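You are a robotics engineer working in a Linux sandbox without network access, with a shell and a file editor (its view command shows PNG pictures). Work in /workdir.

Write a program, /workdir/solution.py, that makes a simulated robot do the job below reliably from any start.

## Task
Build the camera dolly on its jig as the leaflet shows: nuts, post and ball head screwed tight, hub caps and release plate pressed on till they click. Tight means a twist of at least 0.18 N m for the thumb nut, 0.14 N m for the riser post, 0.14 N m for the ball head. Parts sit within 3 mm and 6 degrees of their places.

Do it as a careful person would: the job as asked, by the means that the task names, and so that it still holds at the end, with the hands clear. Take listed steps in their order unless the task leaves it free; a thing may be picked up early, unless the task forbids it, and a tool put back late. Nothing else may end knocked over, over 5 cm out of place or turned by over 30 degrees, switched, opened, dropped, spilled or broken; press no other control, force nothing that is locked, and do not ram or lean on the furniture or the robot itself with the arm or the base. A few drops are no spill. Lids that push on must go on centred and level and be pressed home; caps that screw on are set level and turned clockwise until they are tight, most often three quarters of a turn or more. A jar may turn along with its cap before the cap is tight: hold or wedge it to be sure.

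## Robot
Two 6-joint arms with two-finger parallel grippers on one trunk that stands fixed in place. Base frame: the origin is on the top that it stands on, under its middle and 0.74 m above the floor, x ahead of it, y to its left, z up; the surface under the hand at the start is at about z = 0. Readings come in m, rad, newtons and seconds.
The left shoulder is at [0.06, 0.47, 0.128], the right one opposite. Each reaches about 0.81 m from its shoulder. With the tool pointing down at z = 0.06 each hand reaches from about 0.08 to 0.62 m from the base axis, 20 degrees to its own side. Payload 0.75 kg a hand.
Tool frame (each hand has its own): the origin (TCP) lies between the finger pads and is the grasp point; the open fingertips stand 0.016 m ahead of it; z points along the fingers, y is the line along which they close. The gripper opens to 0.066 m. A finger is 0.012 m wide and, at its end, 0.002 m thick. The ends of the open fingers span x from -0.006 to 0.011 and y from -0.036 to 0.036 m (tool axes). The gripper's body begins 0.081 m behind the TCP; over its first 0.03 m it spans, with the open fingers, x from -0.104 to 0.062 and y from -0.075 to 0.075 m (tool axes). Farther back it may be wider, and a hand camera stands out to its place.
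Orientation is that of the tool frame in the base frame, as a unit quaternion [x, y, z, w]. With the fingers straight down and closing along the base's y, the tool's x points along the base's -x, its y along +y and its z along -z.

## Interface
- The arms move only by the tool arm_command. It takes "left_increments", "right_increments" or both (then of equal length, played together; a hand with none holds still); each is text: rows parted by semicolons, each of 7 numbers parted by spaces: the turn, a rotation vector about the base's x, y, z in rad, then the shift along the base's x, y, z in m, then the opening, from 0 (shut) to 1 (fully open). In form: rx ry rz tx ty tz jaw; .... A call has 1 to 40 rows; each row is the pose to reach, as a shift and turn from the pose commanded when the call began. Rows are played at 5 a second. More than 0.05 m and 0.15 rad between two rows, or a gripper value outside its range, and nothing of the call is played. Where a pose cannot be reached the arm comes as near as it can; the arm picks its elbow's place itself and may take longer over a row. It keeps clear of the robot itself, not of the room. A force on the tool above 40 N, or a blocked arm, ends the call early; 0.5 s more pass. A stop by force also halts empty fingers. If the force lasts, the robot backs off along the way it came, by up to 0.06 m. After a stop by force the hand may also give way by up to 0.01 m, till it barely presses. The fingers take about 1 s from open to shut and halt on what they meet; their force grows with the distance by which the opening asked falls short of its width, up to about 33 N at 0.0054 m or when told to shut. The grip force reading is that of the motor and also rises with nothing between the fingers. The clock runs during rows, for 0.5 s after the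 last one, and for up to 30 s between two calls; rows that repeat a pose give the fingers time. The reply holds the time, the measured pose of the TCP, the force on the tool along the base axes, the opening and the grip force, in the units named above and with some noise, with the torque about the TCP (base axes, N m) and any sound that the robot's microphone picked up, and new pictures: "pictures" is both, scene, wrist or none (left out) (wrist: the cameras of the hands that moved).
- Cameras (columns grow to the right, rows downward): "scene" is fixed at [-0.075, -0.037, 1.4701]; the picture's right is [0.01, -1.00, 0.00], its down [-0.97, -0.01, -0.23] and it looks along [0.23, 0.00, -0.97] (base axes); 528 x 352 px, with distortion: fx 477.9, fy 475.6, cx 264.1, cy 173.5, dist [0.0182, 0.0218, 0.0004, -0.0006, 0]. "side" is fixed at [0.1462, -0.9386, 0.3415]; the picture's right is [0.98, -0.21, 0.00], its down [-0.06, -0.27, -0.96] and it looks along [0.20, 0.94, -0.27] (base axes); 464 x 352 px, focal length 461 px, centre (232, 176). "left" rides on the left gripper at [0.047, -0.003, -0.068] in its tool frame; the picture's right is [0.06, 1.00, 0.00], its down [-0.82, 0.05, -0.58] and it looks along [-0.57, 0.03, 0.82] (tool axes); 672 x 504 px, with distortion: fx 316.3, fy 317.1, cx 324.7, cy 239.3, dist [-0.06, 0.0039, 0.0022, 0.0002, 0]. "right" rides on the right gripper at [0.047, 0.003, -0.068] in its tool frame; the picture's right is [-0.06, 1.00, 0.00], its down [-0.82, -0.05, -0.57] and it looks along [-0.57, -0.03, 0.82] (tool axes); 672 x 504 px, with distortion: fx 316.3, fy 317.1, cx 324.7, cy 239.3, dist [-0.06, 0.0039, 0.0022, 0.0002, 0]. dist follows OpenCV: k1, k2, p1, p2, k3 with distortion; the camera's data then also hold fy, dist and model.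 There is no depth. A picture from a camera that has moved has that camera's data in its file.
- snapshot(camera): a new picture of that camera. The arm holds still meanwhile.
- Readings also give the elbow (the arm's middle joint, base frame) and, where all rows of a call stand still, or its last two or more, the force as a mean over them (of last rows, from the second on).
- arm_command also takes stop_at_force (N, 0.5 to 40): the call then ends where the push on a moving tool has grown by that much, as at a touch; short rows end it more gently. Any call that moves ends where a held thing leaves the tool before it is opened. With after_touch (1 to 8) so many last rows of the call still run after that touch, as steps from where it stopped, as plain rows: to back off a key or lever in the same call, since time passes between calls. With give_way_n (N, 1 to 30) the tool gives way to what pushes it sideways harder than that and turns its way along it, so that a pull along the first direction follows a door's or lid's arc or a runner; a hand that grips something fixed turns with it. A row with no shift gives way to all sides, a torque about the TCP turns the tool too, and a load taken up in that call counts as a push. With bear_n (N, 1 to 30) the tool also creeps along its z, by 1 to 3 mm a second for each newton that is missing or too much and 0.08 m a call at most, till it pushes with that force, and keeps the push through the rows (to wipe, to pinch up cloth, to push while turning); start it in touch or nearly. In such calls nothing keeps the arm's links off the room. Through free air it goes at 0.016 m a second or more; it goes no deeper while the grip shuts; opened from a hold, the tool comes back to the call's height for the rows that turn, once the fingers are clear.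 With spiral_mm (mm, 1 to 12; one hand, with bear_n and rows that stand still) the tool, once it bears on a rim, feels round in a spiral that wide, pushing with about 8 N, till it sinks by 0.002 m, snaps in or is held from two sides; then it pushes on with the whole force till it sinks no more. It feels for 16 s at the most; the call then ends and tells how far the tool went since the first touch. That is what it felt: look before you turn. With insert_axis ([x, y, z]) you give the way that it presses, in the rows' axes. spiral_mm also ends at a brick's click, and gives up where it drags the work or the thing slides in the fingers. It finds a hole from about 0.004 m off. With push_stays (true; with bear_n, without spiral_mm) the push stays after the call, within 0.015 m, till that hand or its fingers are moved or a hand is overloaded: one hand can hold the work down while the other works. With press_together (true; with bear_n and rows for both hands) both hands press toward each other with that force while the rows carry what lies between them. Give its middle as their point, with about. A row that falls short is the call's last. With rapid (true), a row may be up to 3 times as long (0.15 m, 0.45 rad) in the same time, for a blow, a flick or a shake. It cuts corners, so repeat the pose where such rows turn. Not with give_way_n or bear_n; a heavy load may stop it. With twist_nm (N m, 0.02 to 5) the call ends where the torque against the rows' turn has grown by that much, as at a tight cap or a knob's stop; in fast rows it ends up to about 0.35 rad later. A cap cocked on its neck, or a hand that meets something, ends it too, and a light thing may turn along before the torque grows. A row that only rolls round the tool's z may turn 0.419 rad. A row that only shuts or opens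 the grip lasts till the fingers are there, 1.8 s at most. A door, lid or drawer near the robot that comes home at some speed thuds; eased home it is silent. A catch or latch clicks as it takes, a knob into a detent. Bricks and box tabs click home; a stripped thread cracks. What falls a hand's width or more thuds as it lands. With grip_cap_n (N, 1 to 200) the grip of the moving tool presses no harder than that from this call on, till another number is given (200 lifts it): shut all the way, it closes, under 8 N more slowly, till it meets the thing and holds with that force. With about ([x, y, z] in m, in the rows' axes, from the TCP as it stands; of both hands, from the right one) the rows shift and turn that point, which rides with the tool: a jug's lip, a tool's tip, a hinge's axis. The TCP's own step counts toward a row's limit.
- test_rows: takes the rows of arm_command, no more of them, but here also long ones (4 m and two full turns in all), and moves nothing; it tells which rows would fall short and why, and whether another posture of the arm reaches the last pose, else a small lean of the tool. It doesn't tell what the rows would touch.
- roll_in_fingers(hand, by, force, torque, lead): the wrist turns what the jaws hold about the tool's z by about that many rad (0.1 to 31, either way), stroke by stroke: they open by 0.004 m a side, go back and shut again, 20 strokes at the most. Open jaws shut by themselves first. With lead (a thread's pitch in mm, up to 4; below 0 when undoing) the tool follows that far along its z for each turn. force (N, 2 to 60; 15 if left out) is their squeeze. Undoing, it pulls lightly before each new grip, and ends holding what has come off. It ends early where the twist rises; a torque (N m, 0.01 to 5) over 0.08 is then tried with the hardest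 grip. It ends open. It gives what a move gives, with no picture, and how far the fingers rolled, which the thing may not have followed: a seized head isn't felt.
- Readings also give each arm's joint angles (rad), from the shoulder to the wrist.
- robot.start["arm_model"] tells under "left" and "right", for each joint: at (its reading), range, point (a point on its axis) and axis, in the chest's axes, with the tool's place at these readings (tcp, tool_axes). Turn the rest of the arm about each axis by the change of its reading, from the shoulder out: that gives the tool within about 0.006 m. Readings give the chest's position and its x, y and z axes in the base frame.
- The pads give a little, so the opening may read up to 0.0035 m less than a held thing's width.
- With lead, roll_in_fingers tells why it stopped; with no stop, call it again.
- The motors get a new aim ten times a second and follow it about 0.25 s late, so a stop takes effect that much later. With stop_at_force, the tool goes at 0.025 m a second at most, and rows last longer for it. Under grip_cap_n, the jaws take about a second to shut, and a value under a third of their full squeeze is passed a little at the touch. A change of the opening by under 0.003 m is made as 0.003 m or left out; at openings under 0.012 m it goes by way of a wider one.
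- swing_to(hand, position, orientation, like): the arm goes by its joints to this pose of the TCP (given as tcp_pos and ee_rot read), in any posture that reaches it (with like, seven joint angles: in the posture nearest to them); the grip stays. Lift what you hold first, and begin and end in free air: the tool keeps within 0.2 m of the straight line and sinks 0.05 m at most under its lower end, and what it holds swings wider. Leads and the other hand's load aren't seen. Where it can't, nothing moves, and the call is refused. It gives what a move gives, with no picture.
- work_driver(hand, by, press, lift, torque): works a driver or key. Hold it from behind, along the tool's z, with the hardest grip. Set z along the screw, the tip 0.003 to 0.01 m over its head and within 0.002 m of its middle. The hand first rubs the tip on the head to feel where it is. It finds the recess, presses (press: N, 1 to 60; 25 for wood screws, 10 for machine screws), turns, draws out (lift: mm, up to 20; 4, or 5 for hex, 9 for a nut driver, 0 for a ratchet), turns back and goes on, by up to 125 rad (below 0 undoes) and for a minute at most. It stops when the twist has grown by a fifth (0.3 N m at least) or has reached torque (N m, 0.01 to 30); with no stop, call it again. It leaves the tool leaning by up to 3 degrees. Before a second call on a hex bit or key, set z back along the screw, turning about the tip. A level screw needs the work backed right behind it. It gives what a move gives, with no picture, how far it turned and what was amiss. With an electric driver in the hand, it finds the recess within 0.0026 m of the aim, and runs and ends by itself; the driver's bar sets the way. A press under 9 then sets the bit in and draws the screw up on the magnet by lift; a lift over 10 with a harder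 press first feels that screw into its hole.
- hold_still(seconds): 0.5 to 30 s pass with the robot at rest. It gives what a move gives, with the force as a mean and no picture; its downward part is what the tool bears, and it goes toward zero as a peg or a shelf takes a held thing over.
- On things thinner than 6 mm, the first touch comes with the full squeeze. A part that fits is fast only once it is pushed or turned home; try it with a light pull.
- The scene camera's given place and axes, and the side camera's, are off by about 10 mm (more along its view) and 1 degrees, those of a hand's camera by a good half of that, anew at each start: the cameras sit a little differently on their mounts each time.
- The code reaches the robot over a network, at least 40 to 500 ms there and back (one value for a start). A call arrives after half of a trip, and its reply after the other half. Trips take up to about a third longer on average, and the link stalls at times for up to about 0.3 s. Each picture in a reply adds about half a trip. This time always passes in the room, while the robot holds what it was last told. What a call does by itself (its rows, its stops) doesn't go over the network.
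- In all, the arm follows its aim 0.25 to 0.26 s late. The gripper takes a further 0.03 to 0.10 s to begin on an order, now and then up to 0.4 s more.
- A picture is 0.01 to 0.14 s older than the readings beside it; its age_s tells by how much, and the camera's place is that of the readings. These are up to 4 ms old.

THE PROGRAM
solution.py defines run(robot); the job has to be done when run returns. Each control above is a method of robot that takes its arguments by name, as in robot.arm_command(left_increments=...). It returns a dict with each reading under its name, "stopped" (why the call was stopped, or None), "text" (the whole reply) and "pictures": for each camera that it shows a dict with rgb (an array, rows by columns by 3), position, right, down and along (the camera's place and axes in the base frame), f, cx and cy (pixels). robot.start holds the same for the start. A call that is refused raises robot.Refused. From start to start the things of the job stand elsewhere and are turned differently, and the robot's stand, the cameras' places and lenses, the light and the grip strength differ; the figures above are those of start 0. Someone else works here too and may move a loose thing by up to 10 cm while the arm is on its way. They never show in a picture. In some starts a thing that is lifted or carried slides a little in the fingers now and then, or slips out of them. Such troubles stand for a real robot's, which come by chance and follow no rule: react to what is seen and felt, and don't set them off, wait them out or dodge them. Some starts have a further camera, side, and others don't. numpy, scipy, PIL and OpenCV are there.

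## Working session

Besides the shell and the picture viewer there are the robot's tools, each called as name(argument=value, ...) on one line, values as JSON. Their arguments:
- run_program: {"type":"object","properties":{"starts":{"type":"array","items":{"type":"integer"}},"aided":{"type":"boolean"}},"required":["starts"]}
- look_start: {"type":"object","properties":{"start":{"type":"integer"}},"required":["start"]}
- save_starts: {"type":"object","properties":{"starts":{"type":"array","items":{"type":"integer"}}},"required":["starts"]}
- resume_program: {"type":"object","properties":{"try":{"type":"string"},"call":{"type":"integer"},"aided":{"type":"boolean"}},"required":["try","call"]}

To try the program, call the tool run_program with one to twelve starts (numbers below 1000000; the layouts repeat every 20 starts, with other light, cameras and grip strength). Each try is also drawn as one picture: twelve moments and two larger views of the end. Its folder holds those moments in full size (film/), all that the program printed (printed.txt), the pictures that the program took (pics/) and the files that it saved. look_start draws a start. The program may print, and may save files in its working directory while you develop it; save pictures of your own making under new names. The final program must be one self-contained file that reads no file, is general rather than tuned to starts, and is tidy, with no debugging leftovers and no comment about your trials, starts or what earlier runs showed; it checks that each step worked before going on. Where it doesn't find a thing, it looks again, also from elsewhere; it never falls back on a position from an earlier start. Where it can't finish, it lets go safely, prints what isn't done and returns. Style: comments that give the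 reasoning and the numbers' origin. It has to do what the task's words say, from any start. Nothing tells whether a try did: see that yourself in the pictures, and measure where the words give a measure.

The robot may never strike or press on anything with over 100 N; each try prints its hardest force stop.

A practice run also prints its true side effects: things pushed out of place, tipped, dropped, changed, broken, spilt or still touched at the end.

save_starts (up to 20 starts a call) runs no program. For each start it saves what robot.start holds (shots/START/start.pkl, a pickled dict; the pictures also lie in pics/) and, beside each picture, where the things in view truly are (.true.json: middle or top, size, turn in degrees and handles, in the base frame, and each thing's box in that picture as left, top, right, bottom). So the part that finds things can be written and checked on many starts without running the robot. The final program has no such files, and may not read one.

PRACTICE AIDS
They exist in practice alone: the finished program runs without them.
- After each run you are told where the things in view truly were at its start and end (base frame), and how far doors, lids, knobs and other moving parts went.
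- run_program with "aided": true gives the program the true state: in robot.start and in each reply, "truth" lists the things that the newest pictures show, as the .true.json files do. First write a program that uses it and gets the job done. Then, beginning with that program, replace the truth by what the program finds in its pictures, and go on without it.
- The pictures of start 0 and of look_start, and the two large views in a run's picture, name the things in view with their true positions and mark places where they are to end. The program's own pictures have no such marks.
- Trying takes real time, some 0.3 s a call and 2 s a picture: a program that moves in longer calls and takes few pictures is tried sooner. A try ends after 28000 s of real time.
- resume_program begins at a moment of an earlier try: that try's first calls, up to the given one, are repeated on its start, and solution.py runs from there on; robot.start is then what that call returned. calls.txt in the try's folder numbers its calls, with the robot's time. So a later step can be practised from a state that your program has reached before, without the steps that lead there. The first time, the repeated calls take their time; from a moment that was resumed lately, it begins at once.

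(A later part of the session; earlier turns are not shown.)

```bash
cd /workdir; cat src/c_shape.py src/d_fit.py; cat dev/lib.py dev/tr.sh dev/os.sh dev/k4.py; cat solution.py
```

```text
# ---------------------------------------------------------------------------------------------
# Shapes, as unions of convex solids. Sizes are in mm, measured with the hand cameras.
# ---------------------------------------------------------------------------------------------

def block(*spans):
    """A box's corners; a span is (from, to) or a width about the middle."""
    return np.array(list(itertools.product(*[s if np.ndim(s) else (-s / 2, s / 2)
                                             for s in spans]))) * MM


def rod(*rings, axis=2, at=(0, 0, 0)):
    """A turned solid's corners, from rings of (diameter, place along the axis)."""
    a = np.arange(24) * np.pi / 12
    points = [np.c_[d / 2 * np.cos(a), d / 2 * np.sin(a), np.full(24, z)] for d, z in rings]
    return (np.roll(np.concatenate(points), axis - 2, 1) + at) * MM


class Shape:
    """marks are outlines drawn on its faces (holes, pads), each with that face's normal."""

    def __init__(self, *solids, marks=(), spacing=1.6 * MM):
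        self.solids, self.corners, self.faces = solids, np.concatenate(solids), []
        edges = [(a, b, n, n) for ring, n in marks for a, b in zip(ring, np.roll(ring, 1, 0))]
        for points in solids:
            hull = ConvexHull(points)
            self.faces.append(np.unique(hull.equations.round(7), axis=0))
            for i, j in np.argwhere(hull.neighbors > np.arange(hull.nsimplex)[:, None]):
                n, m = hull.equations[[i, hull.neighbors[i, j]], :3]
                if n @ m < 0.9999:
                    edges.append((*points[np.delete(hull.simplices[i], j)], n, m))
        samples = []
        for a, b, n, m in edges:
            count = int(norm(b - a) / spacing) + 1
            samples += [(a + (b - a) * (k + 0.5) / count, (b - a) / count, n, m)
                        for k in range(count)]
        # Points along the edges, the stretch that each stands for, and the faces that meet there.
        self.points, self.stretch, self.n, self.m = np.array(samples).transpose(1, 0, 2)
        cosine = (self.n * self.m).sum(1)
        self.sharp = (cosine < 0.87) | (cosine > 0.99999)
        self.probes = np.r_[self.corners, self.points[self.sharp][::2]]
        self.low, self.high = self.corners.min(0), self.corners.max(0)
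        self.middle = (self.low + self.high) / 2
        self.radius = np.linalg.norm(self.corners - self.middle, axis=1).max()

    def distance(self, points):
        """How far points lie outside, at least."""
        return np.min([(points @ f[:, :3].T + f[:, 3]).max(-1) for f in self.faces], 0)

    def hides(self, points, eye):
        hidden = np.zeros(len(points), bool)
        for f in self.faces:
            a, b = points @ f[:, :3].T + f[:, 3] + 1e-4, f[:, :3] @ eye + f[:, 3] + 1e-4
            t = a / (a - b + 1e-15)
            hidden |= (np.where(a > b, t, 0).max(1, initial=0)
                       < np.where(a > b, 1, t).min(1, initial=1))
        return hidden

    def contour(self, eye):
        """Which edge points show from there, and for those on an outline the way out of it."""
        ray = eye - self.points
        one, other = (ray * self.n).sum(1) > 0, (ray * self.m).sum(1) > 0
        i = np.flatnonzero((one != other) | (one & self.sharp))
        i = i[~self.hides(self.points[i], eye)]
        return i, (self.n + self.m)[i] * (one != other)[i, None]


def clearance(a, A, b, B, enough):
    """The gap between shape a at pose A and shape b at B, as far as it is less than enough."""
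    for one, other, T in ((a, b, inv(B) @ A), (b, a, inv(A) @ B)):
        P = carry(T, one.probes)
        P = P[np.all((P > other.low - enough) & (P < other.high + enough), axis=1)]
        if len(P):
            enough = min(enough, other.distance(P).min())
    return enough


def ground(points, beyond=0.0):
    """The height of mat or bench under points."""
    return MAT_Z * np.all(np.abs(points[..., :2]) < MAT_HALF + beyond, axis=-1)


def rested(shape, T):
    """T raised or lowered until the shape stands on mat or bench."""
    P = carry(T, shape.probes)
    return shifted(T, EZ * (ground(P, -1 * MM) - P[:, 2]).max())


# A part's z axis points back along the way that it goes on, from the face that leads.
AXLE = Shape(block(70, 22, (0, 16)),
             *[rod((8, 35 * s), (8, 66.3 * s), (6, 67.3 * s), axis=0, at=(0, 0, 8))
               for s in (1, -1)], marks=[(rod((7, 16)), EZ), (rod((7, 0)), -EZ)])
NUT = Shape(rod((26.8, 4), (28.8, 5), (28.8, 13), (26.8, 14)), rod((15, 0), (15, 4)),
            marks=[(rod((7, 14)), EZ), (rod((7, 0)), -EZ)])
WHEEL = Shape(rod((46, 0), (52, 3), (52, 19), (46, 22)),
              marks=[(rod((d, z)), n) for d in (8.2, 22) for z, n in ((0, -EZ), (22, EZ))])
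CAP = Shape(rod((16.3, 0), (16.3, 14), (12.5, 16)), marks=[(rod((8, 0)), -EZ)])
POST = Shape(rod((24.8, 0), (24.8, 36)), rod((9.5, 36), (9.5, 44)), marks=[(rod((9.5, 0)), -EZ)])
HEAD = Shape(rod((34.2, 0), (34.2, 33), (26, 36)), rod((23, 36), (17, 40), (10, 42.5)),
             rod((10, 42), (10, 46.7)), block(46.7, 43.4, (46.7, 52.5)),
             *[block(32, (17.8 * s, 21.2 * s), (52.5, 56.5)) for s in (1, -1)],
             *[block((20.8 * s, 23.3 * s), 15, (52.5, 55.3)) for s in (1, -1)],
             marks=[(rod((9.5, 0)), -EZ)])
PLATE = Shape(block(40, 34, (0, 9)), rod((6.4, 9), (6.4, 14.3)),
              marks=[(block(34, (6 * s, 14 * s), (9, 9))[[0, 2, 6, 4]], EZ) for s in (1, -1)])

# The deck and its jig, in the mat's frame.
STUD_X, CHANNEL_Z, DECK_Z = 68 * MM, 41.5 * MM, 44.5 * MM
DECK = Shape(block(170, 64, (33.5, 41.5)), block(112, 64, (41.5, 44.5)),
             *[block((80 * s, 85 * s), 64, (41.5, 44.5)) for s in (1, -1)],
             *[rod((6, 41.5), (6, 68), (4, 69), at=(68 * s, 0, 0)) for s in (1, -1)],
             rod((9.5, 44.5), (9.5, 53)))
JIG = Shape(block(184, 49, (11, 33.5)),
            *[block(64, (32.7 * s, 38.5 * s), (11, 40.5)) for s in (1, -1)],
            *[block((85.7 * s, 92 * s), 40, (33.5, 40.5)) for s in (1, -1)])
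CRADLES = [Shape(*[block((x + near * s, x + (near + 4) * s), (y - 9, y + 9), (11, top))
                   for s in (1, -1)], spacing=3 * MM)
           for x, near, top in ((5, 17, 18), (-80, 6.5, 14)) for y in (-220, -150, 150, 220)]
# The leaflet is an A3 card that leans back by 29 degrees from its foot, with a prop behind it.
LEAFLET = Shape(np.r_[block((0, 144), 420, (0, 0)), block((144, 144), 420, (260, 260))],
                spacing=8 * MM)
# The robot's mast and the arms' feet, in the base frame.
STAND = Shape(rod((100, 0), (100, 60)), rod((50, 60), (50, 450)),
              *[rod((d, 0), (d, top), at=(60, y, 0)) for y in (470, -470)
                for d, top in ((180, 45), (100, 130))], spacing=15 * MM)


def finger(side):
    """A shut finger in the tool's frame. Only its end is pad; behind that it falls back."""
    def solid(*sections):
        return np.concatenate([block(x, (y[0] * side, y[1] * side), (z, z))
                               for z, x, y in sections])
    return Shape(solid((16, (-3, 9), (0, 2)), (0, (-8.5, 12.5), (1.5, 9.5)),
                       (-22, (-16, 17), (3.5, 20)), (-55, (-27, 22), (6, 30))),
                 solid((-26, (10, 20), (5, 21)), (-40, (10, 30), (5, 29)),
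                       (-75, (-22, 24), (5, 31))), spacing=3 * MM)


FINGERS = {1: finger(1), -1: finger(-1)}
# The fingers' rail, the hand's camera, the housing on the other side, and the wrist.
HAND = Shape(block((-24, 22), 152, (-97, -72)), block((20, 62), 34, (-95, -68)),
             block((-106, -35), 56, (-136, -94)), block((-36, 26), 70, (-200, -97)),
             spacing=7 * MM)
FOREARM = Shape(block(70, 70, (0, 310)), spacing=10 * MM)


def fingers(tool, width):
    return [(FINGERS[s], tool @ pose(p=EY * s * width / 2)) for s in (1, -1)]


# ---------------------------------------------------------------------------------------------
# Fitting a shape to pictures
# ---------------------------------------------------------------------------------------------

def in_sight(view, points, blockers=()):
    """Which points lie in the picture, clear of the fingers and of the (shape, pose) given."""
    pixels = view.project(points)
    seen = np.all((pixels > 3) & (pixels < np.array(view.rgb.shape[1::-1]) - 4), axis=1)
    for shape, T in [*fingers(view.tool, view.width - 0.4 * MM), *blockers]:
        back = inv(T)
        seen[seen] = ~shape.hides(carry(back, points[seen]), carry(back, view.T[:3, 3]))
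    return seen


def edge_pull(view, shape, tint, T, reach, blockers):
    """For each edge point in sight: how many pixels away the likeliest edge in the picture lies,
    that distance's slope by the pose, the edge's strength (0 to 1) and the point's weight."""
    i, outward = shape.contour(carry(inv(T), view.T[:3, 3]))
    P = carry(T, shape.points[i])
    seen = in_sight(view, P, blockers)
    if seen.sum() < 4:
        return np.zeros(0), np.zeros((0, 6)), np.zeros(0), np.zeros(0)
    i, outward, P = i[seen], outward[seen] @ T[:3, :3].T, P[seen]
    at = view.project(P)
    slope = (view.project(P[:, None] + 1e-4 * np.eye(3)) - at[:, None]) * 1e4
    along = np.einsum('ij,ijk->ik', shape.stretch[i] @ T[:3, :3].T, slope)
    length = np.linalg.norm(along, axis=1)
    n = along[:, ::-1] * [-1, 1] / (length[:, None] + 1e-9)
    slope = np.einsum('ijk,ik->ij', slope, n)
    flip = np.where((slope * outward).sum(1) < 0, -1, 1)[:, None]
    n, slope = n * flip, slope * flip
    s = np.arange(-2 * reach - 4, 2 * reach + 5) / 2
    xy = (at[:, None] + n[:, None] * s[:, None]).astype(np.float32)
    line = cv2.remap(view.smooth, xy[..., 0], xy[..., 1], cv2.INTER_LINEAR,
                     borderMode=cv2.BORDER_REPLICATE).astype(np.float32) + 12
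    change = line[:, 2:] - line[:, :-2]
    change = 2 * change - change.mean(2, keepdims=True)     # hue counts double: shadows lack it
    g = np.linalg.norm(change, axis=2) / line.mean((1, 2))[:, None]
    before, g, after = g[:, 2:-4], g[:, 3:-3], g[:, 4:-2]
    strength = g ** 2 / (g ** 2 + 0.12 ** 2) * ((g >= before) & (g > after))
    own = tint(line - 12)
    inner, outer = own[:, :-8], own[:, 8:]
    strength *= 0.2 + 0.8 * np.where(outward.any(1)[:, None], inner, np.maximum(inner, outer))
    best = np.arange(len(i)), (strength * np.exp(-(s[4:-4] / (0.7 * reach)) ** 2)).argmax(1)
    crest = (after - before)[best] / (np.abs(2 * g - before - after)[best] + 1e-6)
    return (s[4:-4][best[1]] + 0.25 * np.clip(crest, -1, 1),
            np.c_[slope, np.cross(P - T[:3, 3], slope)], strength[best], np.minimum(length / 4, 1))


def fit(shape, tint, T, views, cov, reaches=(8, 6, 4, 3, 2, 2), blockers=()):
    """The pose near T (its covariance is cov) at which the shape's edges lie on those in the
    pictures, the share of them that do, and how much edge was in sight."""
    start, prior = T, np.linalg.inv(cov)
    for reach in reaches:
        pulls = [edge_pull(view, shape, tint, T, reach, blockers) for view in views]
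        r, J, strength, weight = (np.concatenate(x) for x in zip(*pulls))
        w = weight * strength / (1 + (r / (0.4 * reach)) ** 2) / (0.4 * reach) ** 2
        T = nudged(T, np.linalg.solve(J.T @ (J * w[:, None]) + prior,
                                      J.T @ (w * r) + prior @ gap(start, T)))
    return T, weight @ (strength * np.exp(-r ** 2 / 2)) / (weight.sum() + 1e-6), weight.sum()


def spread(across, height, tilt, yaw):
    """A pose's covariance, from its standard deviations in mm and degrees."""
    return np.diag(np.r_[np.array([across, across, height]) * MM,
                         np.array([tilt, tilt, yaw]) * DEG] ** 2)


# Tints tell from 0 to 1 how like a part's colour each pixel is. They go by the logarithms of
# red over green and blue over green, which light and shade change little: the mat has about
# (-0.2, -0.3), metal and black things (0.07, -0.15), the bench (0.7, -0.4 to -1.5).

def hues(rgb):
    r, g, b = np.moveaxis(np.asarray(rgb, np.float32) + 4, -1, 0)
    return np.log(r / g), np.log(b / g), g


def above(x, limit, width):
    return np.clip(0.5 + (x - limit) / width, 0, 1)


def silver(rgb):
    a, b, level = hues(rgb)
    return (above(a, -0.05, 0.08) * above(-a, -0.27, 0.1) * above(b, -0.42, 0.1)
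            * above(level, 42, 20))


def black(rgb):
    a, b, level = hues(rgb)
    return above(a, -0.07, 0.1) * above(-a, -0.33, 0.15) * above(-level, -100, 30)


def red(rgb):
    a, b, level = hues(rgb)
    return above(a + 1.5 * b, 0.15, 0.2) * above(a, 0.35, 0.1) * above(a + np.log(level), 4, 0.3)


def orange(rgb):
    a, b, level = hues(rgb)
    return above(a, 0.35, 0.15) * above(-b, 0.5, 0.15) * above(level, 35, 15)


def blue(rgb):
    """The plate is blue. The tan of its pads, like that of glare on the bench, tells nothing."""
    a, b, level = hues(rgb)
    tan = above(a, -0.06, 0.06) * above(-a, -0.45, 0.08) * above(level, 60, 20)
    return np.maximum(above(b - a, -0.03, 0.1) * above(b, -0.07, 0.1), 0.5 * tan)


def silhouette(view, things, size=None, corner=0, scale=1):
    """A mask of what those (shape, pose) cover in the picture, or in a scaled patch of it."""
    mask = np.zeros(size or view.rgb.shape[:2], np.uint8)
    for shape, T in things:
        pixels = np.int32((view.project(carry(T, shape.corners)) - corner) * scale * 16)
        for solid in np.split(pixels, np.cumsum([len(s) for s in shape.solids[:-1]], dtype=int)):
            cv2.fillConvexPoly(mask, cv2.convexHull(solid), 1, shift=4)
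    return mask


def grown(mask, by):
    return cv2.dilate(mask, np.ones((2 * by + 1, 2 * by + 1), np.uint8))


def agreement(view, evidence, shape, T):
    """How much of a shape's silhouette speaks for it, less the like colour just outside it; and
    how much of the silhouette tells either way. Both are in pixels."""
    inside = silhouette(view, [(shape, T)])
    x, y, w, h = cv2.boundingRect(inside)
    patch = np.s_[max(y - 8, 0):y + h + 8, max(x - 8, 0):x + w + 8]
    inside, evidence = inside[patch], evidence[patch]
    rim = grown(inside, 2 + max(w, h) // 30) - grown(inside, 1)
    pro, told = np.maximum(evidence, 0), np.abs(evidence)
    return (pro * inside).sum() - (pro * rim).sum(), (told * inside).sum()
import glob
exec(compile(''.join(open(f).read() for f in sorted(glob.glob('/workdir/src/[a-y]_*.py'))),'/workdir/dev/_all.py','exec'))
open('/workdir/dev/_all.py','w').write(''.join(open(f).read() for f in sorted(glob.glob('/workdir/src/[a-y]_*.py'))))
import pickle, time
from rec import Rec, load
from cam import save, sheet
np.set_printoptions(precision=2,suppress=True,linewidth=200,floatmode='fixed')
class Fake:
    def __init__(s,start): s.start=start
def replay(path, final=True):
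    """views of a log, located with the calibration"""
    log=load(path); st=log[0][3]
    arms={h:Arm(Fake(st),h) for h in ('left','right')}; views=[]
    for n,name,kw,o,dt,tm in log:
        if name=='note':
            if views: views[-1].notes.update(kw)
            continue
        if o is None or 'left_tcp_pos' not in o: continue
        for h,a in arms.items():
            a.take(o)
        for h,a in arms.items():
            if h in (o.get('pictures') or {}):
                v=a.locate(o['pictures'][h],True); v.n=n; v.notes={}; v.q=a.q; v.truth=o.get('truth'); v.qs={k:b.q for k,b in arms.items()}; v.widths={k:b.width for k,b in arms.items()}; views.append(v)
    if final:
        for v in views:
            exp=v.arm.camera_model(v.q)[0]; v.miss=gap(v.T,exp)
            v.T=exp; L=v.grid_points()
            if L is not None and v.on_grid: v.fit_grid(*L[:2],np.diag(MODEL_ERROR**2))
            v.tool=v.T@inv(v.arm.camera)
    return arms,views
def overlay(v,items,p=None,half=0.05,px=500,gamma=0.6,label=''):
    if p is None: im=v.rgb.copy(); k=1; M=np.eye(3)[:2]
    else:
        p=np.array(p,float); c=v.project(p); d=norm(p-v.T[:3,3]); r=half/d*v.f; k=px/2/r
        M=np.array([[k,0,px/2-c[0]*k],[0,k,px/2-c[1]*k]])
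        im=cv2.warpAffine(v.rgb,M,(px,px),flags=cv2.INTER_CUBIC)
    im=(255*(im/255.)**gamma).astype(np.uint8)
    for sh,T in items:
        P=carry(T,sh.points[sh.contour(carry(inv(T),v.T[:3,3]))[0]]); P=P[in_sight(v,P)]
        for u in v.project(P)*k+M[:,2]:
            if np.abs(u).max()<5000: cv2.circle(im,(int(u[0]*16),int(u[1]*16)),12,(0,255,255),-1,cv2.LINE_AA,4)
    cv2.putText(im,str(label),(5,22),0,0.6,(255,255,0),2); return im
def keep(name,im): cv2.imwrite(name+'.png',np.ascontiguousarray(im[...,::-1]))

_tf=[None,None]
def trace(*a):
    if _tf[0] is None: return
    r=_tf[1]; print('[%d %.0f]'%(r.n-1,r.t),*a,file=_tf[0]); _tf[0].flush()
def begin(robot):
    r=Rec(robot); _tf[:]=open('trace.txt','w'),r; return r

def picture_of(view,shape,T,label):
    if _tf[0] is None: return
    _tf.append(0); p=carry(T,shape.middle); im=overlay(view,[(shape,T)],p,max(0.028,shape.radius*1.15),300,label='%d %s'%(_tf[1].n-1,label))
    cv2.imwrite('o%03d.jpg'%(len(_tf)-2),np.ascontiguousarray(im[...,::-1]))

def note(arm):
    if _tf[0] is None: return
    _tf[1].note(arm=arm.name,aim=arm.aim.copy(),q=arm.q.copy())
    ex=[l for l in arm.reply['text'].split('\n') if l.startswith('heard')]
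    if ex: trace('   ',ex)
def checkpoint(s,name):
    """saves the program's state so that a resumed try can go on from here"""
    r=s.arms[0].robot
    for a in s.arms: a.robot=None
    with open(name+'.ck','wb') as f: _Pk(f).dump((r.n,s))
    for a in s.arms: a.robot=r
    trace('== checkpoint',name,'call',r.n-1)
def _consts():
    c={}
    for k in [*COUNTS,DECKS]:
        c[k.name]=k; c[k.name+'/shape']=k.shape
        for i,g in enumerate(k.grasps): c['%s/%d'%(k.name,i)]=g
    return c
class _Pk(pickle.Pickler):
    ids=None
    def persistent_id(s,o):
        if s.ids is None: s.ids={id(v):k for k,v in _consts().items()}
        return s.ids.get(id(o))
class _Un(pickle.Unpickler):
    def persistent_load(s,k): return _consts().get(k)
def restore(path,robot=None):
    n,s=_Un(open(path,'rb')).load()
    if robot is not None:
        robot.n=n
        for a in s.arms: a.robot=robot
    return s
class Dev(Builder):
    upto=99; only=None; count=0
    def mount(s,seat,arms):
        s.count+=1
        if s.only is not None and s.count-1 not in s.only: return Part(seat.kind,seat.T)
        for p in s.parts:
            if p.mounted and p.kind is seat.kind and seat.offset(p.T)[0]<0.006 and abs(seat.offset(p.T)[1])<0.006: return p
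        k=sum(p.mounted for p in s.parts)
        if k>=s.upto: raise StopIteration
        checkpoint(s,'c%02d'%k)
        return Builder.mount(s,seat,arms)
def main(robot,ck=None,upto=99,only=None,cap=1e9):
    import traceback
    robot=begin(robot); robot.cap=cap
    try:
        if ck: s=restore(ck,robot)
        else: s=Dev(robot); s.survey()
        s.upto=upto; s.only=only; s.count=0; s.build()
        for a in s.arms: s.park(a)
    except StopIteration: pass
    except Exception as e:
        trace(traceback.format_exc()); print('END',repr(e)[:200])
    print('mounted',sum(p.mounted for p in s.parts),'t %.0f calls %d cpu %.0f'%(robot.t,robot.n,time.process_time()))
def views_of(run):
    """all views of a run, located as the program did (with the scene object)"""
    log=load(glob.glob('/workdir/runs/'+run+'*/log.pkl')[0]); s=Dev(Fake(log[0][3])); V={}
    for n,name,kw,o,dt,tm in log:
        if o is None: continue
        for a in s.arms: a.take(o)
        for a in s.arms:
            if a.fresh is not None: v=s.picture(a); v.n=n; V[n if n else a.name]=v
    return s,V
#!/bin/bash
# tr.sh RUN from-call to-call : compact trace
grep -v "   view\|settle\|twin\|checkpoint" /workdir/runs/$1/trace.txt | awk -v a=$2 -v b=$3 '{n=substr($1,2)+0} n>=a && n<=b' | sed 's/  */ /g; s/\[ /[/g; s/stopped in row//; s/; the commanded pose is now the measured one//; s/\(\.[0-9]\)0\b/\1/g' | cut -c1-${4:-150}
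#!/bin/bash
# sheet of the overlays of a run
cd /workdir/dev && python - "$@" <<'PY'
import sys,glob,cv2
from cam import save,sheet
fs=sorted(glob.glob('/workdir/runs/%s*/o*.*g'%sys.argv[1])); a=int(sys.argv[2]) if len(sys.argv)>2 else 0; b=int(sys.argv[3]) if len(sys.argv)>3 else 99
print(len(fs)); save('a',sheet([cv2.imread(f)[...,::-1] for f in fs[a:b]],min(5,len(fs[a:b]))))
PY
from lib import *
import sys
run,a,b=sys.argv[1],int(sys.argv[2]),int(sys.argv[3])
log=load(glob.glob('/workdir/runs/'+run+'*/log.pkl')[0]); arms={h:Arm(Fake(log[0][3]),h) for h in ('left','right')}
A=arms['left']; print(A.upper,A.fore,A.hand,A.crook,A.shoulder,A.limits.T)
last=None
for n,name,kw,o,dt,tm in log:
    if o is not None: last=(n,name,kw,o)
    if name=='note' and a<=n-1<=b:
        arm=arms[kw['arm']]; q,aim=kw['q'],kw['aim']; L=arm.load(q)
        k=last[2]; rows=k[kw['arm']+'_increments'].split(';')
        print(n-1,len(rows),'jaw',rows[-1].split()[-1][:4],'q',(q[:5]*1e3).round(0).astype(int),'lag',((aim+SAG*L-q)*1e3).round(0).astype(int),'tcp',arm.chain(q)[0][:3,3]*1e3,'F',np.array(last[3][kw['arm']+'_contact_force']).round(0).astype(int))
import sys,os
sys.path.insert(0,'/workdir/dev')
from lib import *
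def run(robot):
    n=int(os.getcwd().split('start')[-1])
    only={18:{0,2,4,5,8,9},0:{0,2,4,5,8,9},3:{0,2,4,5,8,9},14:{0,1,3,6,7,10,11},10:{1,3,6,7,10,11},2:{1,3,6,7,10,11}}.get(n,{12,13,14})
    main(robot,only=only,cap=500)
```

```bash
cd /workdir; cat src/b_view.py; cat dev/rec.py; ls runs | tail -30; ls runs/016_start18 | head -30
```

```text
# ---------------------------------------------------------------------------------------------
# Pictures, and the cutting mat as a ruler
# ---------------------------------------------------------------------------------------------
# All work is done in the mat's frame: origin on the bench under the mat's middle, x away from
# the robot, y to its left.

MAT_Z = 11 * MM
MAT_HALF = np.array([143, 399]) * MM
# The printed lines, measured with the hand cameras. Those across the mat's length lie up to
# 0.4 mm off an even pitch, in a pattern that repeats after five lines.
PITCH = np.array([19.73, 19.91]) * MM
LINES = [(np.arange(14) - 6.5) * PITCH[0],
         np.arange(-19, 20) * PITCH[1] + np.resize([.15, -.36, 0, .31, -.16], 39) * MM]
BOLDNESS = np.array([6, 1.3, 7.4, 2.9, 8.2])
MAT_RGB = np.array([100, 122, 90.])     # every camera's colours are scaled to show the mat so


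def greenish(rgb):
    r, g, b = np.moveaxis(rgb.astype(np.float32) + 2, -1, 0)
    return (g > 1.08 * r) & (g > 1.15 * b) & (g > 30)


def colour_gain(rgb):
    """Gains that undo a camera's cast, from a picture whose greenest seventh is mat."""
    px = cv2.GaussianBlur(rgb, (0, 0), 2).reshape(-1, 3).astype(float) + 1
    px = px[px[:, 1] > 60]
    green = np.minimum(px[:, 1] / np.sqrt(px[:, 0] * px[:, 2]), 1.15 * px[:, 1] / px[:, 0])
    return MAT_RGB / np.median(px[green > np.percentile(green, 85)], 0)


class View:
    """A picture with its lens and, in T, the camera's pose (x right, y down, z along)."""

    def __init__(self, picture, gain):
        self.rgb = np.clip(picture['rgb'] * gain, 0, 255).astype(np.uint8)
        self.smooth = cv2.GaussianBlur(self.rgb, (0, 0), 0.7)
        self.f = picture['f']
        self.K = np.array([[self.f, 0, picture['cx']],
                           [0, picture.get('fy', self.f), picture['cy']], [0, 0, 1]])
        self.dist = np.array(picture.get('dist', np.zeros(5)), float)
        self.T = np.eye(4)

    def project(self, points):
        """Pixels of points; those behind the lens or far beside it land outside the picture."""
        P = (points - self.T[:3, 3]) @ self.T[:3, :3]
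        depth = np.maximum(P[..., 2], np.maximum(np.hypot(P[..., 0], P[..., 1]) / 2, 1e-6))
        x, y = P[..., 0] / depth, P[..., 1] / depth
        r2 = x * x + y * y
        k1, k2, p1, p2, k3 = self.dist
        g = 1 + r2 * (k1 + r2 * (k2 + r2 * k3))
        xy = np.stack([x * g + 2 * p1 * x * y + p2 * (r2 + 2 * x * x),
                       y * g + p1 * (r2 + 2 * y * y) + 2 * p2 * x * y], -1)
        return xy * self.K.diagonal()[:2] + self.K[:2, 2]

    def rays(self, pixels):
        """Directions of pixels in the camera's axes."""
        xy = cv2.undistortPointsIter(np.asarray(pixels, float).reshape(-1, 1, 2), self.K,
                                     self.dist, None, None, (3, 15, 1e-7)).reshape(-1, 2)
        return np.c_[xy, np.ones(len(xy))]

    def on_level(self, pixels, z):
        """Where the pixels' rays meet the level z (rays that don't sink end far away)."""
        d = self.rays(pixels) @ self.T[:3, :3].T
        return self.T[:3, 3] + d * ((z - self.T[2, 3]) / np.minimum(d[:, 2], -1e-3))[:, None]

    def grid_points(self):
        """Rays of points on thin bright lines over green, the normals of the planes that these
        lines span with the lens, and the lines' boldness."""
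        ground = cv2.morphologyEx(self.smooth, cv2.MORPH_OPEN, np.ones((7, 7), np.uint8))
        ok = cv2.erode(greenish(ground).astype(np.uint8), np.ones((7, 7), np.uint8),
                       borderValue=0) > 0
        g = np.log(cv2.GaussianBlur(self.rgb.astype(np.float32).mean(2), (0, 0), 1.2) + 8)
        gx, gy = cv2.Sobel(g, -1, 1, 0) / 8, cv2.Sobel(g, -1, 0, 1) / 8
        xx, yy, xy = (cv2.Sobel(g, -1, i, j) / 4 for i, j in ((2, 0), (0, 2), (1, 1)))
        a, b, c = (cv2.GaussianBlur(m, (0, 0), 2) for m in
                   (xx * xx - yy * yy, 2 * xy * (xx + yy), xx * xx + yy * yy + 2 * xy * xy))
        bend = (xx + yy) / 2 - np.hypot((xx - yy) / 2, xy)
        # A line curves the brightness one way only; crossings and grain do so both ways.
        at = np.nonzero(ok & (bend < -0.008) & (np.hypot(a, b) > 0.75 * c))
        across = np.arctan2(b[at], a[at]) / 2
        n = np.c_[np.cos(across), np.sin(across)]
        to_crest = -n * ((gx[at] * n[:, 0] + gy[at] * n[:, 1]) / bend[at])[:, None]
        keep = np.flatnonzero(np.abs(to_crest).max(1, initial=0) <= 0.6)
        if len(keep) < 80:
            return None
        keep = keep[::1 + len(keep) // 3000]
        pixels = np.c_[at[1], at[0]][keep] + to_crest[keep]
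        rays = self.rays(pixels)
        planes = np.cross(rays, self.rays(pixels + n[keep, ::-1] * [-1, 1]))
        return rays, planes / np.linalg.norm(planes, axis=1)[:, None], -bend[at][keep]

    def lock_on_grid(self, rays, planes):
        """Brings a pose that is some degrees off onto the grid, up to whole cells: first on a
        small patch, where a wrong tilt does little harm, then on more and more of it."""
        for width in (0.15, 0.08, 0.04):
            N = planes @ self.T[:3, :3].T
            axis = (np.abs(N[:, 0]) <= np.abs(N[:, 1])).astype(int)    # what each line measures
            r, J = np.where(axis == 0, N[:, 1], N[:, 0]), np.where(axis == 0, N[:, 0], -N[:, 1])
            w = 1 / (1 + (r / width) ** 2) ** 2
            self.T = nudged(self.T, [0, 0, 0, 0, 0, -(w * J) @ r / ((w * J) @ J)])
        D = rays @ self.T[:3, :3].T
        u = D[:, :2] / np.maximum(-D[:, 2:], 0.1)
        heights = self.T[2, 3] - MAT_Z + np.arange(-30, 30, 1.5) * MM
        apart = np.linalg.norm(u - u[::len(u) // 60, None], axis=2) * heights.mean()
        apart = apart[(apart < 0.05).sum(1).argmax()]
        # At the right height, the lines' distances from the lens all have the same phase.
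        waves = np.exp(2j * np.pi * np.outer(heights, (u / PITCH)[np.arange(len(u)), axis])
                       - (apart / 0.04) ** 2)
        sums = np.stack([waves[:, axis == k].sum(1) for k in (0, 1)], 1)
        best = np.abs(sums).sum(1).argmax()
        xy = (np.array([0.5, 0]) - np.angle(sums[best]) / 2 / np.pi) * PITCH
        xy += np.round((self.T[:2, 3] - xy) / PITCH) * PITCH
        self.T = pose(self.T[:3, :3], [*xy, heights[best] + MAT_Z])
        for radius in (0.04, 0.06, 0.09, 0.14, 0.22, 1):
            near = apart < radius
            fitted = self.fit_grid(rays[near], planes[near], np.diag([4e-4] * 3 + [2e-3] * 3), 9)
        return fitted is not None

    def pick_cell(self, rays, planes, boldness, expected, cov):
        """Shifts the pose by the whole cells that best agree with the expected pose, with the
        mat's outline and with its pattern of bold and faint lines. Returns if that was clear."""
        cells = np.arange(-9, 10)
        small = cv2.medianBlur(self.rgb, 7)[::4, ::4]
        rows, cols = np.indices(small.shape[:2])
        P = self.on_level(4 * np.c_[cols.ravel(), rows.ravel()], MAT_Z)
        red, green = (small[..., k].ravel().astype(float) for k in (0, 1))
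        vote = greenish(small).ravel() - 0.7 * ((red > 1.5 * green) & (red > 25) & (red < 170))
        inside = [np.abs(P[:, k] + cells[:, None] * PITCH[k]) < MAT_HALF[k] for k in (0, 1)]
        score = (inside[0] * vote) @ inside[1].T / 10
        N, D = planes @ self.T[:3, :3].T, rays @ self.T[:3, :3].T
        across = (np.abs(N[:, 0]) <= np.abs(N[:, 1])) & (D[:, 2] < -0.3)
        y = self.T[1, 3] + (D[across, 1] * (MAT_Z - self.T[2, 3]) / D[across, 2])
        line = np.round(y / PITCH[1]).astype(int) + 19
        if len(np.unique(line)) > 5:
            score += [20 * np.corrcoef(boldness[across], BOLDNESS[(line + k) % 5])[0, 1]
                      for k in cells]
        shifts = np.stack(np.meshgrid(cells, cells, indexing='ij'), -1) * PITCH
        miss = gap(self.T, expected) + np.pad(shifts, ((0, 0), (0, 0), (0, 4)))
        score -= (miss @ np.linalg.inv(cov) * miss).sum(-1) / 2
        self.T = shifted(self.T, [*shifts.reshape(-1, 2)[score.argmax()], 0])
        return score.max() - np.sort(score.ravel())[-2] > 8

    def fit_grid(self, rays, planes, prior_cov, spare=0):
        """Refines the pose on the lines. Returns what they alone tell of it (an information
        matrix), or None with the pose as it was if they don't agree with it. While the cell is
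        in doubt, spare lines are allowed for beyond the printed ones."""
        start, prior, i = self.T, np.linalg.inv(prior_cov), np.arange(len(rays))
        N = planes @ start[:3, :3].T
        axis = (np.abs(N[:, 0]) <= np.abs(N[:, 1])).astype(int)
        T = start
        for width in (8, 5, 3, 2, 1.2, 0.7, 0.5, 0.5):      # pixels
            D = rays @ T[:3, :3].T
            D[:, 2] = np.minimum(D[:, 2], -0.05)
            depth = (MAT_Z - T[2, 3]) / D[:, 2]
            P = T[:3, 3] + D * depth[:, None]
            off = []
            for k, lines in enumerate(LINES):
                n = np.clip(np.round((P[:, k] - lines[0]) / PITCH[k]), -spare,
                            len(lines) - 1 + spare).astype(int)
                off.append(P[:, k] - (lines[0] + n * PITCH[k] if spare else lines[n]))
            g = np.eye(3)[axis] - np.outer(D[i, axis] / D[:, 2], EZ)
            scale = self.f / (depth * np.linalg.norm((g @ T[:3, :3])[:, :2], axis=1))
            r = np.where(axis == 0, *off) * scale
            J = np.c_[g, np.cross(P - T[:3, 3], g)] * scale[:, None]
            w = 1 / (1 + (r / width) ** 2) ** 2 / max(width, 1) ** 2
            info = J.T @ (J * w[:, None])
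            T = nudged(T, np.linalg.solve(info + prior, prior @ gap(start, T) - J.T @ (w * r)))
        if (np.abs(r) < (1.3 if spare else 0.7)).mean() < 0.6:
            return None
        self.T = T
        return info
import pickle, time, copy
class Rec:
    """Wraps the robot and logs every call."""
    cap=1e9
    def __init__(s,robot):
        s.r=robot; s.start=robot.start; s.Refused=robot.Refused; s.f=open('log.pkl','wb'); s.n=0
        s.put('start',{},robot.start,0)
    def put(s,name,kw,o,dt):
        pickle.dump((s.n,name,kw,o,dt,time.time()),s.f); s.f.flush(); s.n+=1; s.t=o.get('t',0)
    def note(s,**kw):
        pickle.dump((s.n,'note',kw,None,0,time.time()),s.f); s.f.flush()
    def __getattr__(s,name):
        def call(**kw):
            if s.t>s.cap: raise StopIteration
            t=time.time(); o=getattr(s.r,name)(**kw); s.put(name,kw,o,time.time()-t); return o
        return call
def load(path):
    out=[]
    with open(path,'rb') as f:
        while True:
            try: out.append(pickle.load(f))
            except (EOFError,pickle.UnpicklingError): return out
007_start0
008_start0
009_start0
010_start0
011_start0
012_start0
012_start1
012_start10
012_start14
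012_start15
012_start17
012_start2
012_start3
013_start0
014_start0
015_start0
015_start18
015_start6
016_start0
016_start1
016_start10
016_start11
016_start14
016_start15
016_start17
016_start18
016_start2
016_start22
016_start3
016_start7
c00.ck
c01.ck
c02.ck
c03.ck
calls.txt
film
film.png
log.pkl
o001.jpg
o002.jpg
o003.jpg
o004.jpg
o005.jpg
o006.jpg
o007.jpg
o008.jpg
o009.jpg
o010.jpg
o011.jpg
o012.jpg
o013.jpg
o014.jpg
o015.jpg
o016.jpg
o017.jpg
o018.jpg
o019.jpg
o020.jpg
o021.jpg
o022.jpg
```

```bash
cd /workdir; dev/tr.sh 016_start0 0 1000 170 | grep -v "stroke\|regrip\|   w \|tighten" | sed -n 1,400p | cut -c1-170 | awk 'NR>20' | head -190
```

```text
[21 106] deck 0.68 180 [-0.09 0.2 0.01 -0.35 0.46 0.22]
[22 108] pushed [0.07 -0.47 24.13] [0.48 24.13 6.6] [1.1 1.9 2.4]
[23 111] pushed [1.38 -0.78 0.02] [1.59 0.02 14.59] [2.1 3.0 8.6]
[25 114] deck 0.59 477 [0.27 0.62 0.01 -0.21 1.5 3.45]
[25 114] track axle 0.82 0.82 [-0.11 -0.4 -0.1 -12.65 8.98 -1.71] tilt 0.1
[25 114] inspect axle [0.43 -0.01 0.05] False
[25 114] plan thumb nut 0 0.7 left pick 0.0 slack 5.0 tilt 0 [-126.9 231.25 18.0] None
[28 128] track thumb nut 0.0 0.0 [0.75 0.38 0.12 -6.91 -18.53 -2.32] tilt 1.2
[28 128] TROUBLE a thumb nut is not where it was
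[30 135] spot thumb nut 0.79 [-99.01 291.14 17.98] [0.0 0.0 1.0] 1
[30 135] plan thumb nut 0 0.7 left pick 0.0 slack 5.0 tilt 0 [-99.01 291.14 17.98] None
[31 141] track thumb nut 0.75 0.75 [0.11 -0.08 0.0 0.36 0.39 23.11] tilt 0.0
[33 144] grabbed w 27.0 of 28.0 [-0.1 0.2 0.27 -3.15 0.38 0.5] [-1.5 0.3 -0.4]
[35 151] track thumb nut 0.82 0.82 [-0.3 0.25 -0.41 -23.73 -4.52 6.14] tilt 1.3
[35 151] grip [-0.94 0.39 0.69 4.32 23.8 -6.04]
[35 151] deck 0.7 445 [-0.09 0.95 0.03 0.23 0.36 3.15]
[36 153] pushed [0.01 0.46 6.82] [0.46 6.82 2.08] [2.6 -2.9 2.9]
[42 164] w 27.7 [-1.14 0.88 0.8] [-5.9 8.6 -0.6] -0.02
[46 174] w 27.7 [0.11 -0.58 3.64] [1.5 -1.6 0.4] -0.01
[51 185] w 27.4 [0.18 -0.36 2.51] [1.4 -0.7 1.1] -0.01
[56 196] w 27.0 [0.18 0.02 1.62] [4.0 -5.6 0.4] -0.01
[60 206] w 27.4 [-0.42 0.44 1.99] [-4.8 5.4 -0.3] 0.02
[65 217] w 27.6 [-0.18 0.53 0.08] [0.5 -0.1 -0.2] -0.02
[66 220] stop  11 (left hand): the torque grew by the amount asked
[71 227] w 27.0 [-0.06 -0.37 -1.95] [-1.3 -0.3 1.2] -0.0
[83 239] deck 0.67 459 [0.4 0.74 -0.01 0.09 0.05 -20.82]
[83 239] track thumb nut 0.77 0.77 [0.07 -2.33 -1.21 18.05 0.92 6.55] tilt 1.1
[83 239] inspect thumb nut [0.41 0.62 1.09] False
[83 239] plan wheel 0 0.7 left pick 0.2 slack 5.0 tilt 15 [4.94 150.23 36.81] None
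[84 246] track wheel 0.85 0.85 [0.08 0.06 0.17 2.23 4.85 -0.51] tilt 90.0
[86 250] grabbed w 50.8 of 52.0 [0.38 1.01 -0.28 0.94 0.46 3.17] [2.6 -3.6 1.7]
[89 262] track wheel 0.8 0.8 [-0.31 -0.02 0.28 -0.5 6.11 -3.45] tilt 90.2
[89 262] grip [-0.81 0.21 -0.78 -6.79 0.68 1.73]
[89 262] deck first 0.0 other 0.0
[89 262] deck 0.0 0 [0.4 0.74 0.0 -0.0 -0.0 -20.82]
[89 262] track axle 0.75 0.75 [-0.3 -0.31 0.04 1.11 -0.11 2.34] tilt 0.0
[90 264] pushed [-1.13 -1.36 31.86] [1.77 31.86 9.57] [-8.6 12.5 1.7]
[91 268] stirred [-1.37 -0.81 28.34] [1.6 28.34 5.41] [-6.4 6.9 0.0]
[92 271] pushed [-0.7 -2.84 13.27] [2.92 13.27 32.46] [-20.4 31.3 11.5]
[93 274] stirred [-2.5 -2.92 12.69] [3.85 12.69 4.91] [-5.6 10.1 3.2]
[94 278] stirred [-3.73 -1.54 8.08] [4.03 8.08 7.58] [-5.3 6.2 1.3]
[96 282] track wheel 0.79 0.79 [-0.22 0.43 0.07 22.76 9.86 -0.27] tilt 88.7
[96 282] grip [-0.95 0.36 -1.26 -16.74 -21.92 -0.57]
[96 282] deck first 0.0 other 0.0
[96 282] deck 0.0 0 [0.4 0.74 0.0 -0.0 -0.0 -20.82]
[96 282] track axle 0.44 0.69 [0.04 0.17 0.81 -6.35 14.43 25.74] tilt 0.9
[97 284] pushed [-0.36 -0.2 28.58] [0.41 28.58 2.98] [-5.4 5.5 -1.5]
[98 287] pushed [-0.63 -3.54 11.82] [3.59 11.82 30.44] [-16.6 28.3 9.2]
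[99 291] stirred [-2.26 -3.38 10.95] [4.07 10.95 4.68] [-5.7 10.0 2.5]
[100 295] stirred [-3.0 -2.28 5.82] [3.77 5.82 5.94] [-6.3 6.0 0.6]
[102 298] track wheel 0.77 0.77 [-0.04 0.38 -0.36 42.97 4.68 -0.87] tilt 87.9
[102 298] grip [-0.93 0.35 -1.6 -21.32 -64.9 -1.37]
[102 298] deck first 0.0 other 0.13
[102 298] deck 0.0 0 [0.4 0.74 0.0 -0.0 -0.0 -20.82]
[102 298] track axle 0.32 0.47 [2.89 -1.99 0.72 -4.21 8.6 -13.91] tilt 1.4
[103 301] pushed [-0.63 -0.46 27.97] [0.78 27.97 3.26] [-5.4 5.3 -1.1]
[104 304] pushed [0.0 -1.85 11.64] [1.85 11.64 33.14] [-18.2 28.7 8.8]
[105 307] stirred [-0.72 -1.87 11.39] [2.0 11.39 16.58] [-9.3 13.0 3.2]
[106 311] stirred [-2.37 -1.16 6.41] [2.64 6.41 7.68] [-5.2 5.4 2.2]
[106 311] TROUBLE the wheel does not go on
[109 316] plan wheel 0 -1.8 left pick 0.4 slack 5.0 tilt 16 [73.25 49.89 52.87] None
[110 317] track wheel 0.86 0.86 [0.38 -0.38 0.12 9.44 -16.72 -3.63] tilt 90.5
[112 321] grabbed w 50.8 of 52.0 [0.33 -0.8 0.59 -6.16 -1.64 -7.38] [0.4 -0.3 0.0]
[113 322] pushed [-2.47 -1.72 -1.01] [3.01 -1.01 2.88] [-8.1 10.7 2.8]
[115 326] deck first 0.38 other 0.49
[115 326] deck 0.38 410 [1.57 -0.42 -0.01 -0.18 -0.06 -0.69]
[115 326] track axle 0.57 0.57 [-0.31 -0.02 -0.04 -0.23 -0.23 -24.88] tilt 1.4
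[115 326] track wheel 0.86 0.86 [-0.01 -0.21 0.0 13.06 -5.3 2.89] tilt 89.8
[115 326] inspect wheel [2.57 -1.49 0.84] False
[117 332] deck first 0.39 other 0.46
[117 332] deck 0.39 1022 [3.1 -0.46 0.11 -0.36 2.54 -2.0]
[117 332] track axle 0.44 0.57 [-1.61 -1.92 0.09 41.82 -21.77 -13.1] tilt 1.8
[117 332] track wheel 0.81 0.81 [0.08 -0.3 -0.23 -10.48 -3.8 3.84] tilt 90.4
[117 332] inspect wheel [0.83 0.66 2.57] False
[117 332] plan wheel 0 0.7 right pick 0.2 slack 5.0 tilt 15 [4.95 -149.95 36.83] None
[119 344] track wheel 0.22 0.85 [2.87 -7.55 0.31 0.43 70.81 -7.13] tilt 89.9
[119 344] plan wheel 0 0.7 right pick 0.2 slack 5.0 tilt 15 [7.75 -157.49 37.14] None
[120 346] track wheel 0.84 0.84 [-0.01 0.2 0.01 0.63 9.67 1.89] tilt 89.9
[122 349] grabbed w 50.8 of 52.0 [-0.08 -0.17 -0.41 0.98 -3.16 -2.44] [2.4 3.1 1.8]
[124 359] track wheel 0.66 0.66 [0.0 -0.65 -0.87 -37.34 13.21 -1.6] tilt 90.0
[124 359] grip [-0.52 0.08 -0.31 11.35 -37.64 5.08]
[124 359] deck first 0.0 other 0.0
[124 359] deck 0.0 0 [3.1 -0.46 0.0 0.0 -0.0 -2.0]
[124 359] track axle 0.5 0.68 [-0.18 -3.68 -0.61 31.12 2.27 6.09] tilt 3.6
[125 362] pushed [-1.84 -1.62 32.83] [2.46 32.83 3.41] [-7.0 -12.2 0.2]
[126 366] stirred [-2.94 -2.21 32.44] [3.68 32.44 8.83] [5.6 3.5 -0.8]
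[127 370] stirred [-1.8 -2.22 32.23] [2.85 32.23 4.17] [6.0 3.6 -1.6]
[129 372] track wheel 0.66 0.66 [-0.01 -0.11 -0.14 -4.02 8.17 -0.14] tilt 93.6
[129 372] grip [-0.63 0.11 -0.27 18.92 -41.81 7.95]
[129 372] deck first 0.0 other 0.0
[129 372] deck 0.0 0 [3.1 -0.46 0.0 0.0 -0.0 -2.0]
[129 372] track axle 0.24 0.65 [-0.59 1.34 -0.39 5.63 1.44 41.02] tilt 3.9
[130 375] pushed [-2.18 -1.61 33.84] [2.71 33.84 8.33] [-8.5 -14.0 1.7]
[131 379] stirred [-1.05 -2.24 33.82] [2.47 33.82 2.44] [6.0 2.4 -1.0]
[132 382] stirred [-3.6 -1.6 33.58] [3.94 33.58 11.06] [6.3 2.5 -0.5]
[134 385] track wheel 0.63 0.63 [-0.04 -0.14 -0.16 -4.36 6.04 1.06] tilt 93.5
[134 385] grip [-0.77 0.13 -0.23 25.07 -46.01 9.03]
[134 385] deck first 0.0 other 0.0
[134 385] deck 0.0 0 [3.1 -0.46 0.0 0.0 -0.0 -2.0]
[134 385] track axle 0.66 0.66 [0.05 -0.05 -0.01 -1.15 -0.01 -2.92] tilt 3.9
[135 387] pushed [-2.1 -1.37 33.87] [2.51 33.87 13.09] [-4.9 -10.1 1.2]
[136 391] stirred [-2.93 -1.6 33.67] [3.33 33.67 6.95] [5.1 1.1 -0.8]
[137 395] stirred [-1.76 -2.16 33.9] [2.79 33.9 9.97] [5.8 1.9 -0.3]
[137 395] TROUBLE the wheel does not go on
[139 404] track wheel 0.71 0.71 [-0.34 -0.17 0.54 -12.54 8.69 1.05] tilt 88.4
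[139 404] grip [-0.45 0.29 -0.45 27.95 -31.0 8.45]
[140 406] down [0.25 -0.52 0.42 -0.59 3.35 6.62] [0.1 0.2 21.4]
[142 410] track wheel 0.54 0.85 [-0.24 -2.34 0.13 -3.32 -4.45 3.57] tilt 90.0
[142 410] plan wheel 0 0.7 right pick 0.2 slack 5.0 tilt 15 [-110.26 -342.31 37.14] None
[143 412] track wheel 0.85 0.85 [0.01 0.08 0.03 17.24 17.27 3.57] tilt 89.9
[145 415] grabbed w 50.8 of 52.0 [-0.95 -0.09 -1.45 0.16 4.55 5.11] [-0.2 1.5 3.5]
[147 422] track wheel 0.64 0.64 [0.07 -0.65 -0.64 -35.33 13.5 -5.17] tilt 92.0
[147 422] grip [-0.77 0.06 -1.68 11.55 -35.12 9.49]
[147 422] deck first 0.0 other 0.0
[147 422] deck 0.0 0 [3.1 -0.46 0.0 0.0 -0.0 -2.0]
[147 422] track axle 0.64 0.64 [0.3 -0.18 0.03 -1.11 0.14 -5.46] tilt 3.8
[148 424] pushed [-2.01 -1.62 33.39] [2.58 33.39 13.13] [-6.9 -12.2 0.6]
[149 428] stirred [-3.42 -1.74 33.36] [3.84 33.36 8.18] [6.3 1.7 -0.9]
[150 432] stirred [2.2 -0.0 28.21] [2.2 28.21 8.84] [4.5 4.3 1.7]
[151 435] pushed [2.1 -0.61 1.08] [2.19 1.08 6.04] [-8.5 -13.9 4.3]
[153 438] deck first 0.17 other 0.61
[153 438] deck 0.61 320 [-2.57 -0.83 0.79 143.74 53.12 13.24]
[153 438] track axle 0.29 0.58 [3.59 3.57 1.39 12.39 3.15 -17.49] tilt 13.2
[153 438] track wheel 0.83 0.83 [-0.26 0.6 -0.19 -30.81 0.02 -3.02] tilt 92.0
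[153 438] inspect wheel [9.64 -3.54 10.74] False
[155 445] deck first 0.08 other 0.52
[155 445] deck 0.52 992 [-0.13 -6.32 0.14 23.91 -15.41 5.5]
[155 445] track axle 0.62 0.62 [0.57 2.06 -0.39 -2.86 -3.31 34.79] tilt 5.8
[155 445] track wheel 0.81 0.81 [0.14 0.06 -0.5 -0.55 1.69 -3.27] tilt 92.0
[155 445] inspect wheel [0.75 -0.34 4.37] False
[155 445] plan hub cap 0 4.0 left pick 2.5 slack 5.0 tilt 15 [-80.0 150.31 19.09] None
[157 456] track hub cap 0.34 0.81 [3.69 -5.99 0.07 0.83 18.83 4.28] tilt 90.0
[159 460] grabbed w 15.1 of 16.3 [0.68 -0.28 -0.25 -2.09 -0.78 -7.24] [-1.1 0.0 -0.4]
[161 465] track hub cap 0.78 0.78 [-0.45 -0.25 1.85 26.23 -0.3 -4.01] tilt 83.0
[161 465] grip [0.72 0.39 -2.38 0.34 -26.16 4.42]
[161 465] deck 0.44 91 [-0.13 -5.75 -0.0 -0.0 -0.01 -0.58]
[161 465] track axle 0.5 0.5 [0.09 -0.32 -0.02 -1.42 0.06 -12.22] tilt 4.3
[162 468] pushed [0.72 -1.34 7.28] [1.52 7.28 2.53] [-5.9 7.2 -1.2]
[163 469] pushed [0.5 -1.65 1.42] [1.72 1.42 2.35] [-6.9 9.5 -0.3]
[165 475] braced [2.48 -1.9 -2.21 -1.6 0.16 -15.0] [-5.4 -9.8 0.8]
[166 476] press [73.54 65.08 64.3] [-8.1 12.0 1.6] False w 15.1
[167 477] press [73.6 64.93 64.2] [-9.5 15.5 1.6] False w 15.1
[168 478] press [73.58 64.74 63.82] [-12.7 20.0 3.2] False w 15.1
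[169 479] brace [78.89 -83.42 49.63] [-5.4 -12.6 0.4]
[170 481] press [73.73 64.42 63.77] [-14.6 22.8 4.2] False w 15.1
[171 482] brace [80.45 -83.59 48.81] [-7.3 -16.2 2.3]
[172 483] ['heard: snap']
[172 483] press [73.71 63.51 63.93] [-17.6 26.5 6.8] True w 15.1
[176 489] deck 0.5 287 [-0.49 -5.95 -0.0 -0.27 -0.03 9.21]
[176 489] track axle 0.58 0.66 [0.52 0.57 -0.62 -9.89 -4.01 -32.43] tilt 3.7
[176 489] track hub cap 0.78 0.78 [0.23 0.78 -1.07 -30.12 3.18 -39.67] tilt 85.8
[176 489] inspect hub cap [0.68 -0.14 1.32] True
[176 489] plan hub cap 0 6.3 right pick 2.5 slack 5.0 tilt 15 [-79.98 -220.08 19.16] None
[178 496] track hub cap 0.4 0.8 [2.74 -6.78 0.02 -0.77 9.82 -4.85] tilt 90.0
[180 500] grabbed w 22.4 of 16.3 [0.01 0.96 -0.84 10.81 -15.36 5.84] [0.2 2.1 1.1]
[180 500] TROUBLE the fingers closed to 22 mm on a hub cap
```

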